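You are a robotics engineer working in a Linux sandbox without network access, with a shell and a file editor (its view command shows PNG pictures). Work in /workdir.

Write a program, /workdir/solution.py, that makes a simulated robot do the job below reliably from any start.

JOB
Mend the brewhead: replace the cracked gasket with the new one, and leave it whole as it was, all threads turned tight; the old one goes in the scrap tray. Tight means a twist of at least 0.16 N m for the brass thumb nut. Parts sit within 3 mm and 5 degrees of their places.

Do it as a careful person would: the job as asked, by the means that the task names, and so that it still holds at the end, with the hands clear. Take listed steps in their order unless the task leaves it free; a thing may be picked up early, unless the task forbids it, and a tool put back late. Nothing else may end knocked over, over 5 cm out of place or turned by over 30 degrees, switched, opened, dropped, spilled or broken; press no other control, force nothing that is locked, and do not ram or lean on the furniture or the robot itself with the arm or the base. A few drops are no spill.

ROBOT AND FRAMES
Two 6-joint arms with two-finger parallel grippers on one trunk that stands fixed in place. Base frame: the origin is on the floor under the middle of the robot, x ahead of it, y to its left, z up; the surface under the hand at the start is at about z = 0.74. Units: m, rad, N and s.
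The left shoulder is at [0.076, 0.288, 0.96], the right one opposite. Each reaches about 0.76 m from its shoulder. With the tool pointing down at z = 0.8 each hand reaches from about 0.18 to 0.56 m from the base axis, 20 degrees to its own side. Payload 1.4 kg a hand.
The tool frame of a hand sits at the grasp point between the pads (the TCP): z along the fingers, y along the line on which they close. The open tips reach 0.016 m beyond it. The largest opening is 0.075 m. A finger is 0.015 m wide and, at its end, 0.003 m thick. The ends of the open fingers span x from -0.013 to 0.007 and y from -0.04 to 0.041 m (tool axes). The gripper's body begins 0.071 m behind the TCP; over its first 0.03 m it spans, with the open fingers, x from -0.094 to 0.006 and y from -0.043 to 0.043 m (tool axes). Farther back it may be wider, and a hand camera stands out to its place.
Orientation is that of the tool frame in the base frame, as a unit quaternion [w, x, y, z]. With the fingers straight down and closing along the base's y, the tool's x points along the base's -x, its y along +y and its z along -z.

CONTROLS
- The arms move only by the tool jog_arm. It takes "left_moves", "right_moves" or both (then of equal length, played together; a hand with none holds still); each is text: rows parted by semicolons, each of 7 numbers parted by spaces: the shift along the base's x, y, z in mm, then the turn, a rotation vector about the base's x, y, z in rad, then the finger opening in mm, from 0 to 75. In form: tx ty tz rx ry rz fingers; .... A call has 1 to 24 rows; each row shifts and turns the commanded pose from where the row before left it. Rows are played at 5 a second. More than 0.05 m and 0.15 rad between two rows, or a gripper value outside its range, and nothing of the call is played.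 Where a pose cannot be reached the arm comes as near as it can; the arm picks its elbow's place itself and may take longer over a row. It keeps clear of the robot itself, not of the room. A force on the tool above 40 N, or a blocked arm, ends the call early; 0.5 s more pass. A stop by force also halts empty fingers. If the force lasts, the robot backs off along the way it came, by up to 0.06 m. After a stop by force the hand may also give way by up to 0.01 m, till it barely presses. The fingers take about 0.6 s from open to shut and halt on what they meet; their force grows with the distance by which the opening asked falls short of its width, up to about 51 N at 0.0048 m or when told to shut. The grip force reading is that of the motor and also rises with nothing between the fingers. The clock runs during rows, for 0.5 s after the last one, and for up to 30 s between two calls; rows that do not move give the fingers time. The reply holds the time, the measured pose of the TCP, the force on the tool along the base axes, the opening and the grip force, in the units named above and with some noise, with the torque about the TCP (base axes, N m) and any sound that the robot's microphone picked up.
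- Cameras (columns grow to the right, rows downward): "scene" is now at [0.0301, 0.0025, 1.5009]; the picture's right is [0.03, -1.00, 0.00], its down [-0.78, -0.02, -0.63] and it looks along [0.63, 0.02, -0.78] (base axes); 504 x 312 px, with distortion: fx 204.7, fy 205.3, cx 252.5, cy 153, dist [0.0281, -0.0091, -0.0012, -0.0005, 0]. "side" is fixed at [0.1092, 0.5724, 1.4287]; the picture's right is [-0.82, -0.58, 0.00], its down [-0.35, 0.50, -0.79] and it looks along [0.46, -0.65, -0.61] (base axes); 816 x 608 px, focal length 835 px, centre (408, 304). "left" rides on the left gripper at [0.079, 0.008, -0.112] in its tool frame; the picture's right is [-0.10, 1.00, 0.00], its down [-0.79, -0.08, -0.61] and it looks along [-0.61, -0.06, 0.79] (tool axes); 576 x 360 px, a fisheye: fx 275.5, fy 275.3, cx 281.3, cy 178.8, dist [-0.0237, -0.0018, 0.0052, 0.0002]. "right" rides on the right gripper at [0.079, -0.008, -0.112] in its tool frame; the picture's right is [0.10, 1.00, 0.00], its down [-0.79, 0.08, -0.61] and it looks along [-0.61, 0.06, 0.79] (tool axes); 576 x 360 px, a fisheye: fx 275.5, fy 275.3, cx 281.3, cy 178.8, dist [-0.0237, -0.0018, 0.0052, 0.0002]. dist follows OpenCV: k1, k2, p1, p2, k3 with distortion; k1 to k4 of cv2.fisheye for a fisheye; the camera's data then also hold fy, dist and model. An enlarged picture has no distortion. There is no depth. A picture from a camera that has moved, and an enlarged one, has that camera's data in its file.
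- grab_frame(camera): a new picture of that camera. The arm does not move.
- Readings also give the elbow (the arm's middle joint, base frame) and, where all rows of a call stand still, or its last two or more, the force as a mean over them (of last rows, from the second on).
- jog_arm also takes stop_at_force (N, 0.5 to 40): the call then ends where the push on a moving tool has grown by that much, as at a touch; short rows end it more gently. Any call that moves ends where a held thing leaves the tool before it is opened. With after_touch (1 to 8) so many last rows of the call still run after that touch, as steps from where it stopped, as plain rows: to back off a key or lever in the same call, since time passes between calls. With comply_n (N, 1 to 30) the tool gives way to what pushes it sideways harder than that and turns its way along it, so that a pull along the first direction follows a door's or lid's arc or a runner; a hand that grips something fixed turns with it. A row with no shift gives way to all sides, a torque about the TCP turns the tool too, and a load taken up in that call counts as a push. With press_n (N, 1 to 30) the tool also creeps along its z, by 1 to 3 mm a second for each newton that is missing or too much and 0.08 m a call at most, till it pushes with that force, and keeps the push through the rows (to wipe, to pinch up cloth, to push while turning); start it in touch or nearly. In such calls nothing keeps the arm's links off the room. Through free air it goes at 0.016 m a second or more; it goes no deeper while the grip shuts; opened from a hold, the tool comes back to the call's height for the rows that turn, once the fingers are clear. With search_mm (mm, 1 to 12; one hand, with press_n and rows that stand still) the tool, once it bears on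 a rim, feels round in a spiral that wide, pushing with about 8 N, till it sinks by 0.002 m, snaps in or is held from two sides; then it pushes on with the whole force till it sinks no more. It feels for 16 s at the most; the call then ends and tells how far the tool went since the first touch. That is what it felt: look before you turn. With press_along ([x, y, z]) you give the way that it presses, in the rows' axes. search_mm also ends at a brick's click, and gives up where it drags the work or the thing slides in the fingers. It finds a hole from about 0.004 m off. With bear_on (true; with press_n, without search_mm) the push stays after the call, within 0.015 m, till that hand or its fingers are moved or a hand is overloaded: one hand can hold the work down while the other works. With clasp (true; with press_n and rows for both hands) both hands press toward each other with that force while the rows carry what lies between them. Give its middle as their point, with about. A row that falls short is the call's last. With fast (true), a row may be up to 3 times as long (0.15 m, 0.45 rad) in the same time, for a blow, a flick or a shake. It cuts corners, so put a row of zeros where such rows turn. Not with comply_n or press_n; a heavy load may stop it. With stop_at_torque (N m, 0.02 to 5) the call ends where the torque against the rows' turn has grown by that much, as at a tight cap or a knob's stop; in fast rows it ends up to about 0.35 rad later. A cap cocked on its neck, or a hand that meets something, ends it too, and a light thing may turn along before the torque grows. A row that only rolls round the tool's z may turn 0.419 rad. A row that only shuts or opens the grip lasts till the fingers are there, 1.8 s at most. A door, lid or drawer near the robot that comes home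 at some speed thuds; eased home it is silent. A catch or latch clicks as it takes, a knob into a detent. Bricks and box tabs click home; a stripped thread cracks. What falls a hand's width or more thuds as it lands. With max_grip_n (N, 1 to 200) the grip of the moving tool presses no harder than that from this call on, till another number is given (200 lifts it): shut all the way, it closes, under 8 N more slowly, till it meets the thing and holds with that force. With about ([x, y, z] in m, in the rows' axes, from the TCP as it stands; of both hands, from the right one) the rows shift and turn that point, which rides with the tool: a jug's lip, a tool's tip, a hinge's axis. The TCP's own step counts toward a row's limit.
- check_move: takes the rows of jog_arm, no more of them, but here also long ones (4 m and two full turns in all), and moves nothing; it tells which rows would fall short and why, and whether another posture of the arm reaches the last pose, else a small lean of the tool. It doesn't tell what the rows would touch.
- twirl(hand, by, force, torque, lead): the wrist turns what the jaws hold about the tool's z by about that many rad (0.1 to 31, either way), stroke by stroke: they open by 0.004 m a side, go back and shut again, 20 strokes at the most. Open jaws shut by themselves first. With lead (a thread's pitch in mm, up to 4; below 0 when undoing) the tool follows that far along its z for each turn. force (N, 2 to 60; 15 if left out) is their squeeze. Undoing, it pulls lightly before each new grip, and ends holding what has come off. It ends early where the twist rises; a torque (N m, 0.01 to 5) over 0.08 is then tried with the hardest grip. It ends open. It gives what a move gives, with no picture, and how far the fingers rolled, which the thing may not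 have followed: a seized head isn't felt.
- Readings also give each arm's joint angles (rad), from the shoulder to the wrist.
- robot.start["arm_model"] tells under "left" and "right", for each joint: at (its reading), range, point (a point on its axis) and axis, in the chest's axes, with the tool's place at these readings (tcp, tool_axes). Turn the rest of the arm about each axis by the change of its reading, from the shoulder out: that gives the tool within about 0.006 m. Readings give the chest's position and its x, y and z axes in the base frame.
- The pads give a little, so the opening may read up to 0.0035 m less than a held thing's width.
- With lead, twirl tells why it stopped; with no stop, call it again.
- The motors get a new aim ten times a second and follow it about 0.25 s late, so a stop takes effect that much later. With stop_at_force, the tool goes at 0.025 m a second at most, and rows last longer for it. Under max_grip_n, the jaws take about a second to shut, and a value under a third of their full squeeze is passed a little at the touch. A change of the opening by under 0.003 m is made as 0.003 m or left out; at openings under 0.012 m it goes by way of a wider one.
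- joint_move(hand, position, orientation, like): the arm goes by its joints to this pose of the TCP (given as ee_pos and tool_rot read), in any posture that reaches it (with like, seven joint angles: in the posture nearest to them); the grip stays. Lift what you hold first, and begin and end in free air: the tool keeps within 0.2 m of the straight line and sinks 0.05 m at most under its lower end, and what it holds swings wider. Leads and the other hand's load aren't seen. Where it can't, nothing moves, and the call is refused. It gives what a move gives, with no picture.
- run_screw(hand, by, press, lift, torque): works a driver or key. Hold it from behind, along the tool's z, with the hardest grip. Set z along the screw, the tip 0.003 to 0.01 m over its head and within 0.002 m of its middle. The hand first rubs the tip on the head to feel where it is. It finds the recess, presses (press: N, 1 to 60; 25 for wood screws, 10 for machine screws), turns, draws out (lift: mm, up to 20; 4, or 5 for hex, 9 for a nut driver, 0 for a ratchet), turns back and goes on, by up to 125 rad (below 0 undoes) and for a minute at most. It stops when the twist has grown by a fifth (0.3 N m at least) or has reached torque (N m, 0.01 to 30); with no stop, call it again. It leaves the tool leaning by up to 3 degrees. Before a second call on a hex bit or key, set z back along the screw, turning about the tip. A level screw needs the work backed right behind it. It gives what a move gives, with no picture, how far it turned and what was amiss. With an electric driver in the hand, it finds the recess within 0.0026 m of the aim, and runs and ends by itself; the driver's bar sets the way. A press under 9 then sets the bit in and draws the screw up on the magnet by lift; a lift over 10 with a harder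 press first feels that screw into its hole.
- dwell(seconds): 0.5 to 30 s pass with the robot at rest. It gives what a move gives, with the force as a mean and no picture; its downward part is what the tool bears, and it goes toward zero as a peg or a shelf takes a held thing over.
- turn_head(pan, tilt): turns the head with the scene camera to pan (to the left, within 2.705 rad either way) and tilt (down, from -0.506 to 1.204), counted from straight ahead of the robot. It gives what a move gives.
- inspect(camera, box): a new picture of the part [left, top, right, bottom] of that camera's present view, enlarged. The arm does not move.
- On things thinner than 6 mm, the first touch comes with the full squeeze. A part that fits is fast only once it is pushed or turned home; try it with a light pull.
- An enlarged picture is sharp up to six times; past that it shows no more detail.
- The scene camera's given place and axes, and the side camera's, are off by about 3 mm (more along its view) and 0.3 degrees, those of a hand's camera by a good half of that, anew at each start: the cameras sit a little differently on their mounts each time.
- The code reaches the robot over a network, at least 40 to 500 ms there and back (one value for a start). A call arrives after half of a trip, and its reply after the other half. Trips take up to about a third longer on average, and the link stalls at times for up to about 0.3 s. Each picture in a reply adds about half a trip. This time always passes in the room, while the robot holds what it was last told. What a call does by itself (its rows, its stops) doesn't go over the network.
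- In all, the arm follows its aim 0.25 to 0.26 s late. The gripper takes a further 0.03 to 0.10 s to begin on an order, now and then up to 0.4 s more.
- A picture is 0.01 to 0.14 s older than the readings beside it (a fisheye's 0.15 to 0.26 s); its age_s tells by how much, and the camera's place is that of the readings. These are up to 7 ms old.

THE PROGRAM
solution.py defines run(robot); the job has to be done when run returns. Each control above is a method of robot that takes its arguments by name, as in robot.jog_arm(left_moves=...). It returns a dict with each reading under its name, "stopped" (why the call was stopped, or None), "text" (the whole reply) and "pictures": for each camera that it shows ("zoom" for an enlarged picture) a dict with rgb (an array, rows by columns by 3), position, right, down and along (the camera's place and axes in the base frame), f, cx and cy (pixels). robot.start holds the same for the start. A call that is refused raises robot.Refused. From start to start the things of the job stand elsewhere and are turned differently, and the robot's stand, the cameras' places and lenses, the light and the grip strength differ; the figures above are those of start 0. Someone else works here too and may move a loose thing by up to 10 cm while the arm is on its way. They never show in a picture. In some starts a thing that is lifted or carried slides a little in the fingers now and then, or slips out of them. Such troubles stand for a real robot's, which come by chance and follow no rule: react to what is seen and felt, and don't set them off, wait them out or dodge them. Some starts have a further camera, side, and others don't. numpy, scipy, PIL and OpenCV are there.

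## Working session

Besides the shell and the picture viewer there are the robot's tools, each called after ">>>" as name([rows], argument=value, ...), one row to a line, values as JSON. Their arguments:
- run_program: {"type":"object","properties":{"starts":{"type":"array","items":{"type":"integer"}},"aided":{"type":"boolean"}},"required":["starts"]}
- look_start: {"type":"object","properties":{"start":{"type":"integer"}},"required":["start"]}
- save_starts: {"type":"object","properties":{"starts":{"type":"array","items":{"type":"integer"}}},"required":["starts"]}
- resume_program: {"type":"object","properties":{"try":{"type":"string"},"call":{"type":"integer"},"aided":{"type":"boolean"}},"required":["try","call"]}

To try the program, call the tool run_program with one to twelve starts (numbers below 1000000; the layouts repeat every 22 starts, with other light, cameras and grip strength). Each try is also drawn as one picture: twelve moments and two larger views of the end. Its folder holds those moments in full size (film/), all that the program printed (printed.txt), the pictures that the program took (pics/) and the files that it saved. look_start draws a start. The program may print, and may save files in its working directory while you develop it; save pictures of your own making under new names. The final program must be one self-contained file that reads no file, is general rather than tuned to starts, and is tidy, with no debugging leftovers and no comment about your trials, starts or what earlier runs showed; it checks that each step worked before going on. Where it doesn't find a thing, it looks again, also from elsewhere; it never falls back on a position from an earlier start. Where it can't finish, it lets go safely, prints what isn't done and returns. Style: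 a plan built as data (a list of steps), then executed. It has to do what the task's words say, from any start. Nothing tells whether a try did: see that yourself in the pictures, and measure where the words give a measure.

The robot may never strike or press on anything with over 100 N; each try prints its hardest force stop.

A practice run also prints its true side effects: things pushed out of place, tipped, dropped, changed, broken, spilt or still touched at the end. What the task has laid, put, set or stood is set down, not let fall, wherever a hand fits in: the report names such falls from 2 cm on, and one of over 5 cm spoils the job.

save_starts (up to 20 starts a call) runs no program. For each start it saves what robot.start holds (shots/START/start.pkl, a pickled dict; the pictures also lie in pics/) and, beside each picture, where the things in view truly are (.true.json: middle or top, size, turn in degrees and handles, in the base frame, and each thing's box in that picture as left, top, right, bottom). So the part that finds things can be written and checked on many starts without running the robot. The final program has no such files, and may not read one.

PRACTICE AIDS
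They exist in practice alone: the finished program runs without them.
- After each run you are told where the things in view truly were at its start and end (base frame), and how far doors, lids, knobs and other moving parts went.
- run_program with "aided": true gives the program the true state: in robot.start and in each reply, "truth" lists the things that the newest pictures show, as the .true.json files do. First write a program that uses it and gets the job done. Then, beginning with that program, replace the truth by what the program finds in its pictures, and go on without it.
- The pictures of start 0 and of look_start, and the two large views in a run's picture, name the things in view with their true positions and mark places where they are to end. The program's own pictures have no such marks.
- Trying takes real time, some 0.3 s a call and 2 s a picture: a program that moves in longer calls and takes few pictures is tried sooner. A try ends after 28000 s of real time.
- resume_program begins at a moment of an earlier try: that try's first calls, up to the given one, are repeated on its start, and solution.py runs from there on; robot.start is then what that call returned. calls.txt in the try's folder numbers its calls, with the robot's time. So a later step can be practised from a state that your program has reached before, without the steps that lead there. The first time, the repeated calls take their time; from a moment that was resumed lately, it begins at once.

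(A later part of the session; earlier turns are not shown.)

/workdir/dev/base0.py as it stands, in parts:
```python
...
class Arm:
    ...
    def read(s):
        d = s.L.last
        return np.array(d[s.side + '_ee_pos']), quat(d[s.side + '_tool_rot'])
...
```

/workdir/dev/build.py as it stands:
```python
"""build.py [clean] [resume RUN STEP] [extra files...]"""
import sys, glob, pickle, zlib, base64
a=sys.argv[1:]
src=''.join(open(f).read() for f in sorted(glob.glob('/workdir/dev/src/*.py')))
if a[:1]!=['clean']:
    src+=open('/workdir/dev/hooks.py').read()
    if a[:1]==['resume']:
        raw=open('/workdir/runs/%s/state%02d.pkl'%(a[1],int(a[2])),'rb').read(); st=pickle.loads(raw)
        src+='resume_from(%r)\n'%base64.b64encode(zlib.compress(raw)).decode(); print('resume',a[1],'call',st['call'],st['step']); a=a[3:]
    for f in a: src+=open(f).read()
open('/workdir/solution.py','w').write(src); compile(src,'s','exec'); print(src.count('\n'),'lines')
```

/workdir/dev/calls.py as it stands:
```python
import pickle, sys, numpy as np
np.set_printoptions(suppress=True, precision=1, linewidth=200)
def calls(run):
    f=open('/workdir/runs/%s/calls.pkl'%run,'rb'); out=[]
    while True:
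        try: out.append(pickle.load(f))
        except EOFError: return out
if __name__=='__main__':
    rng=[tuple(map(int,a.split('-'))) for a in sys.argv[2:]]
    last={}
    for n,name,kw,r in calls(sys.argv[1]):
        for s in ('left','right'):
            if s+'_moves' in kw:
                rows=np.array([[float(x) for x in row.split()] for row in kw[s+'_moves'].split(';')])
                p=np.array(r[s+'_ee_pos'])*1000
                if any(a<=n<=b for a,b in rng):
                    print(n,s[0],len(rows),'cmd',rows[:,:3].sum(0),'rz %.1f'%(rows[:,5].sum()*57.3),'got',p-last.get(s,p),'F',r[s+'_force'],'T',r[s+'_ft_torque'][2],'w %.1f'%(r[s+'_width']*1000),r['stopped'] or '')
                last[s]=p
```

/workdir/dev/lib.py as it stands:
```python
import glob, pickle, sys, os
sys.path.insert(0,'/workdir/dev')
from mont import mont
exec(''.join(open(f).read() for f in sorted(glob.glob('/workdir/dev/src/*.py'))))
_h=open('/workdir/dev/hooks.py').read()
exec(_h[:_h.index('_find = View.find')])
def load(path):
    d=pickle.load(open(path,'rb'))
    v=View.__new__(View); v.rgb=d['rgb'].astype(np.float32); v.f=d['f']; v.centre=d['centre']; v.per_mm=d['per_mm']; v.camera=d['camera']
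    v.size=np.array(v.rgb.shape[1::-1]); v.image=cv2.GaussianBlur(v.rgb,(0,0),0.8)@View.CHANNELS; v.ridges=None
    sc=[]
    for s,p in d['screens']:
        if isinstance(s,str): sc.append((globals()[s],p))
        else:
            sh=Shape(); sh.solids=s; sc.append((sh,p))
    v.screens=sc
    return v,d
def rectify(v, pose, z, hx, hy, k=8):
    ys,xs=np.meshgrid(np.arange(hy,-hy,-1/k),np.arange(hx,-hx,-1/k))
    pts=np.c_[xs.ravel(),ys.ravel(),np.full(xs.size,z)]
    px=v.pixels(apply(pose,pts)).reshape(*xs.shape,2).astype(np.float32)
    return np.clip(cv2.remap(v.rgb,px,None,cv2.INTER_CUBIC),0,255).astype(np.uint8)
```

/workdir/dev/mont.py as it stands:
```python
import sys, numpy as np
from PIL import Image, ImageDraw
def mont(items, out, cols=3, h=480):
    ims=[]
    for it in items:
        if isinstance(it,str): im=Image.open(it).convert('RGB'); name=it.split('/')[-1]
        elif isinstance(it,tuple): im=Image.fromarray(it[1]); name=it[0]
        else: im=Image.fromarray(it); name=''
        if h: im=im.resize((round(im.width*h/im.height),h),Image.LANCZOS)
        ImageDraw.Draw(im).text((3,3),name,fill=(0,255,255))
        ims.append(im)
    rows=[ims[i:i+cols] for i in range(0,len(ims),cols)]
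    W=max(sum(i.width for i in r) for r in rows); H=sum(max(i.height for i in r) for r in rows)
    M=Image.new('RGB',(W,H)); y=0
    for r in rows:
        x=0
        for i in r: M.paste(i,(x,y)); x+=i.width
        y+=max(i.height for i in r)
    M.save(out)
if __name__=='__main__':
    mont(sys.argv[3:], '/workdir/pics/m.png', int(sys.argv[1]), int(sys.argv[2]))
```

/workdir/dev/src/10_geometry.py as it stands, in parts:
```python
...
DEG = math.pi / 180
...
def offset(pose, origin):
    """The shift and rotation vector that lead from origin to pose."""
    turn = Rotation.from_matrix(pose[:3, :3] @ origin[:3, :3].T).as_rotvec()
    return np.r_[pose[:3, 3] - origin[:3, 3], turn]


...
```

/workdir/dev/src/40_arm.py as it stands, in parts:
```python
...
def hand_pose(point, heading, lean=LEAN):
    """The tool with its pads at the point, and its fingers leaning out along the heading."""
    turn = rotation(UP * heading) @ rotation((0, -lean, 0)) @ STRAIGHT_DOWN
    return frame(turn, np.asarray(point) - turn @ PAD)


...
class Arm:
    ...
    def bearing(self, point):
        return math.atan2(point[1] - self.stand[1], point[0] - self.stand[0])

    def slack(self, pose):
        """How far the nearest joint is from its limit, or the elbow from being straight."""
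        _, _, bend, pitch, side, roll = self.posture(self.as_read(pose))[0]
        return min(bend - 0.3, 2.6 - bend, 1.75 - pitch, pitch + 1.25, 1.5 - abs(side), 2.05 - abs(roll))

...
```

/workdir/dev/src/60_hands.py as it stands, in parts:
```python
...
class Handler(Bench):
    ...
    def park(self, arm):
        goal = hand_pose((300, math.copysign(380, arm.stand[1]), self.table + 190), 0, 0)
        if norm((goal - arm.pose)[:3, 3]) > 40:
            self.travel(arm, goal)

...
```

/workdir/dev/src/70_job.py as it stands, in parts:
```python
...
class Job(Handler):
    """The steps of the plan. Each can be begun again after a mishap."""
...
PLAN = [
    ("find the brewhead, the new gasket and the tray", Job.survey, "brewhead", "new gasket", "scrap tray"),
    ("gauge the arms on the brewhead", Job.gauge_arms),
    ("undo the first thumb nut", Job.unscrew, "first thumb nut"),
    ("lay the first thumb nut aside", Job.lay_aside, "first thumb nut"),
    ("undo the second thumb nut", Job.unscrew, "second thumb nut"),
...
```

```bash
cd /workdir && ls runs/010_start8/map* runs/010_start9/map* && cat > /tmp/col.py <<'E'
exec(open('/workdir/dev/lib.py').read())
from calls import calls
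for run in ('010_start8','010_start9','010_start0','010_start4'):
    cs=calls(run); p=sorted(glob.glob('/workdir/runs/%s/map*.png'%run))[:2][-1]; n=int(p[-8:-4])
    im=cv2.imread(p)[::-1,::-1,::-1]; im=im[:len(im)//2]; col=np.log(np.maximum(im,1)/140.)
    tr={}
    for c in cs:
        if n-3<=c[0]<=n and 'truth' in c[3]:
            for t in c[3]['truth']:
                if 'centre' in t: tr[(t['name'],round(t['centre'][1],2))]=t
    for t in tr.values():
        x,y,z=np.array(t['centre'])*1000
        if z>770: continue
        X,Y=np.meshgrid(np.arange(220,720,3),np.arange(-480,480,3),indexing='ij')
        r={'b':13,'s':24,'c':26,'n':26}[t['name'][0]]
        if 'clamp' in t['name']: r=40
        d=np.hypot(X-x+4,Y-y); m=(d<r+8)&(norm(col,axis=2)>0.3)
        print(run,t['name'],round(x),round(y),m.sum(),np.median(col[m],0),col[m].std(0))
E
python3 /tmp/col.py; python3 dev/mont.py 2 660 $(ls runs/010_start8/map* | sed -n 2p) $(ls runs/010_start9/map* | sed -n 2p)
cat > dev/exp_check.py <<'E'
def probe(self):
    for arm in self.arms: self.park(arm)
    arm = self.arms[0]; shown = set()
    for lean in (25, 10, -5, -20):
        for y in (300, 150, 0, -100):
            line = ''
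            for x in (230, 260, 290, 320):
                for swing in (-60, -30, 0, 30, 60):
                    p = np.array([x, y, 755.0]); pose = hand_pose(p, arm.bearing(p) + swing * DEG, lean * DEG)
                    text = self.robot.r.check_move(left_moves=' '.join('%.4f' % v for v in (*offset(pose, arm.aim), 40)))['text']
                    key = ''.join(c for c in text if not c.isdigit())[:70]
                    if key not in shown: shown.add(key); print(repr(text[:400]))
                    line += ('B' if 'body' in text else 'x' if 'short' in text else '.') if arm.slack(pose) > 0.1 else ('_' if 'short' in text else 'o')
                line += ' '
            print(lean, y, line)
Job.probe = probe
PLAN[:] = [('probe', Job.probe)]
E
python3 dev/build.py dev/exp_check.py
```

```text
runs/010_start8/map0006.png
runs/010_start8/map0334.png
runs/010_start9/map0006.png
runs/010_start9/map0341.png
runs/010_start9/map0353.png
runs/010_start9/map0365.png
010_start8 new gasket 459 -66 302 [-0.1 -0.5 -0.6] [0.3 0.3 0.3]
010_start8 shower screen 331 79 251 [0.3 0.3 0.4] [0.2 0.2 0.2]
010_start8 black clamp plate 386 247 408 [-0.7 -0.7 -0.7] [0.3 0.3 0.3]
010_start8 brass thumb nut 411 59 111 [-0.1 -0.2 -0.6] [0.2 0.2 0.3]
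010_start8 brass thumb nut 395 130 112 [-0.  -0.2 -0.7] [0.2 0.2 0.4]
010_start8 cracked gasket 425 -4 304 [-0.5 -0.6 -0.6] [0.3 0.3 0.4]
010_start8 scrap tray 550 -190 353 [-0.8 -0.3 -0. ] [0. 0. 0.]
010_start9 new gasket 484 -6 289 [-0.1 -0.5 -0.6] [0.2 0.3 0.4]
010_start9 shower screen 327 90 238 [0.2 0.2 0.3] [0.2 0.2 0.3]
010_start9 black clamp plate 384 249 405 [-0.7 -0.8 -0.7] [0.3 0.3 0.3]
010_start9 brass thumb nut 408 62 97 [-0.1 -0.2 -0.3] [0.3 0.4 0.4]
010_start9 brass thumb nut 396 131 104 [-0.  -0.1 -0.5] [0.3 0.3 0.3]
010_start9 cracked gasket 281 23 281 [-0.5 -0.6 -0.7] [0.3 0.3 0.4]
010_start9 scrap tray 550 -190 353 [-0.8 -0.3 -0. ] [0. 0. 0.]
010_start0 new gasket 496 -61 316 [-0.1 -0.5 -0.6] [0.3 0.3 0.4]
010_start0 scrap tray 550 -190 353 [-0.8 -0.3 -0.1] [0. 0. 0.]
010_start4 new gasket 479 -57 311 [-0.1 -0.5 -0.6] [0.3 0.3 0.3]
010_start4 scrap tray 550 -190 353 [-0.8 -0.3 -0.1] [0. 0. 0.]
1352 lines
```

>>> run_program(starts=[0], aided=true)

```text
start 0: the program ran to its end; ended at 33 s after 322 calls; force stops 0; side effects: none; picture: runs/011_start0/film.png
truly, at the start (base frame, m): new gasket middle [0.496, -0.061, 0.746], turned -95.0 degrees; shower screen middle [0.55, 0.13, 0.807], turned -90.0 degrees; black clamp plate middle [0.55, 0.13, 0.81], turned -90.0 degrees; brass thumb nut middle [0.55, 0.176, 0.824], turned -90.0 degrees; brass thumb nut middle [0.55, 0.084, 0.824], turned -90.0 degrees; cracked gasket middle [0.55, 0.13, 0.796], turned -90.0 degrees; scrap tray top [0.55, -0.19, 0.744], turned -90.0 degrees; scrap tray middle [0.55, -0.19, 0.752], turned -90.0 degrees
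truly, at the end (base frame, m): new gasket middle [0.496, -0.061, 0.746], turned -95.0 degrees; shower screen middle [0.55, 0.13, 0.807], turned -90.0 degrees; black clamp plate middle [0.55, 0.13, 0.81], turned -90.0 degrees; brass thumb nut middle [0.55, 0.176, 0.824], turned -90.0 degrees; brass thumb nut middle [0.55, 0.084, 0.824], turned -90.0 degrees; cracked gasket middle [0.55, 0.13, 0.796], turned -90.0 degrees; scrap tray top [0.55, -0.19, 0.744], turned -90.0 degrees; scrap tray middle [0.55, -0.19, 0.752], turned -90.0 degrees
"left hand would fall short: row 1 (row 1: the arm would meet the robot's body; short by 0.035 m and 0.192 rad; no clear posture reaches the last pose from here; it does with the tool turned by [-0.122, 0.209, -0.105] rad about the base axes)"
'every row is in reach'
25 300 _____ o___o .___. ..... 
25 150 B___B ..BBB ...BB ..... 
25 0 B.BBB ...BB ...BB ..... 
25 -100 BBBBB ...BB ...BB ..... 
10 300 o____ .BBB. ..... ..... 
10 150 B.BBB ...BB ..... ..... 
10 0 B..BB ...BB ..... ..... 
10 -100 BB.BB ....B ..... ..... 
-5 300 ..... ..... ..... ..... 
-5 150 B.... ..... ..... ..... 
-5 0 B.... B.... ..... ..... 
'left hand would fall short: row 1 (row 1: joint 4 at its end (1 is at the shoulder); short by 0.008 m and 0.017 rad; no clear posture reaches the last pose from here; it does with the tool turned by [-0.052, -0.262, -0.017] rad about the base axes)'
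-5 -100 BB... B.... ..o.. .o_o. 
-20 300 ..... ..... ..... ..... 
-20 150 B.... ..... ..... ..... 
-20 0 B.... B.... ..... ..o.. 
-20 -100 B___. B___. o___o _____ 
The brewhead is mended.
```

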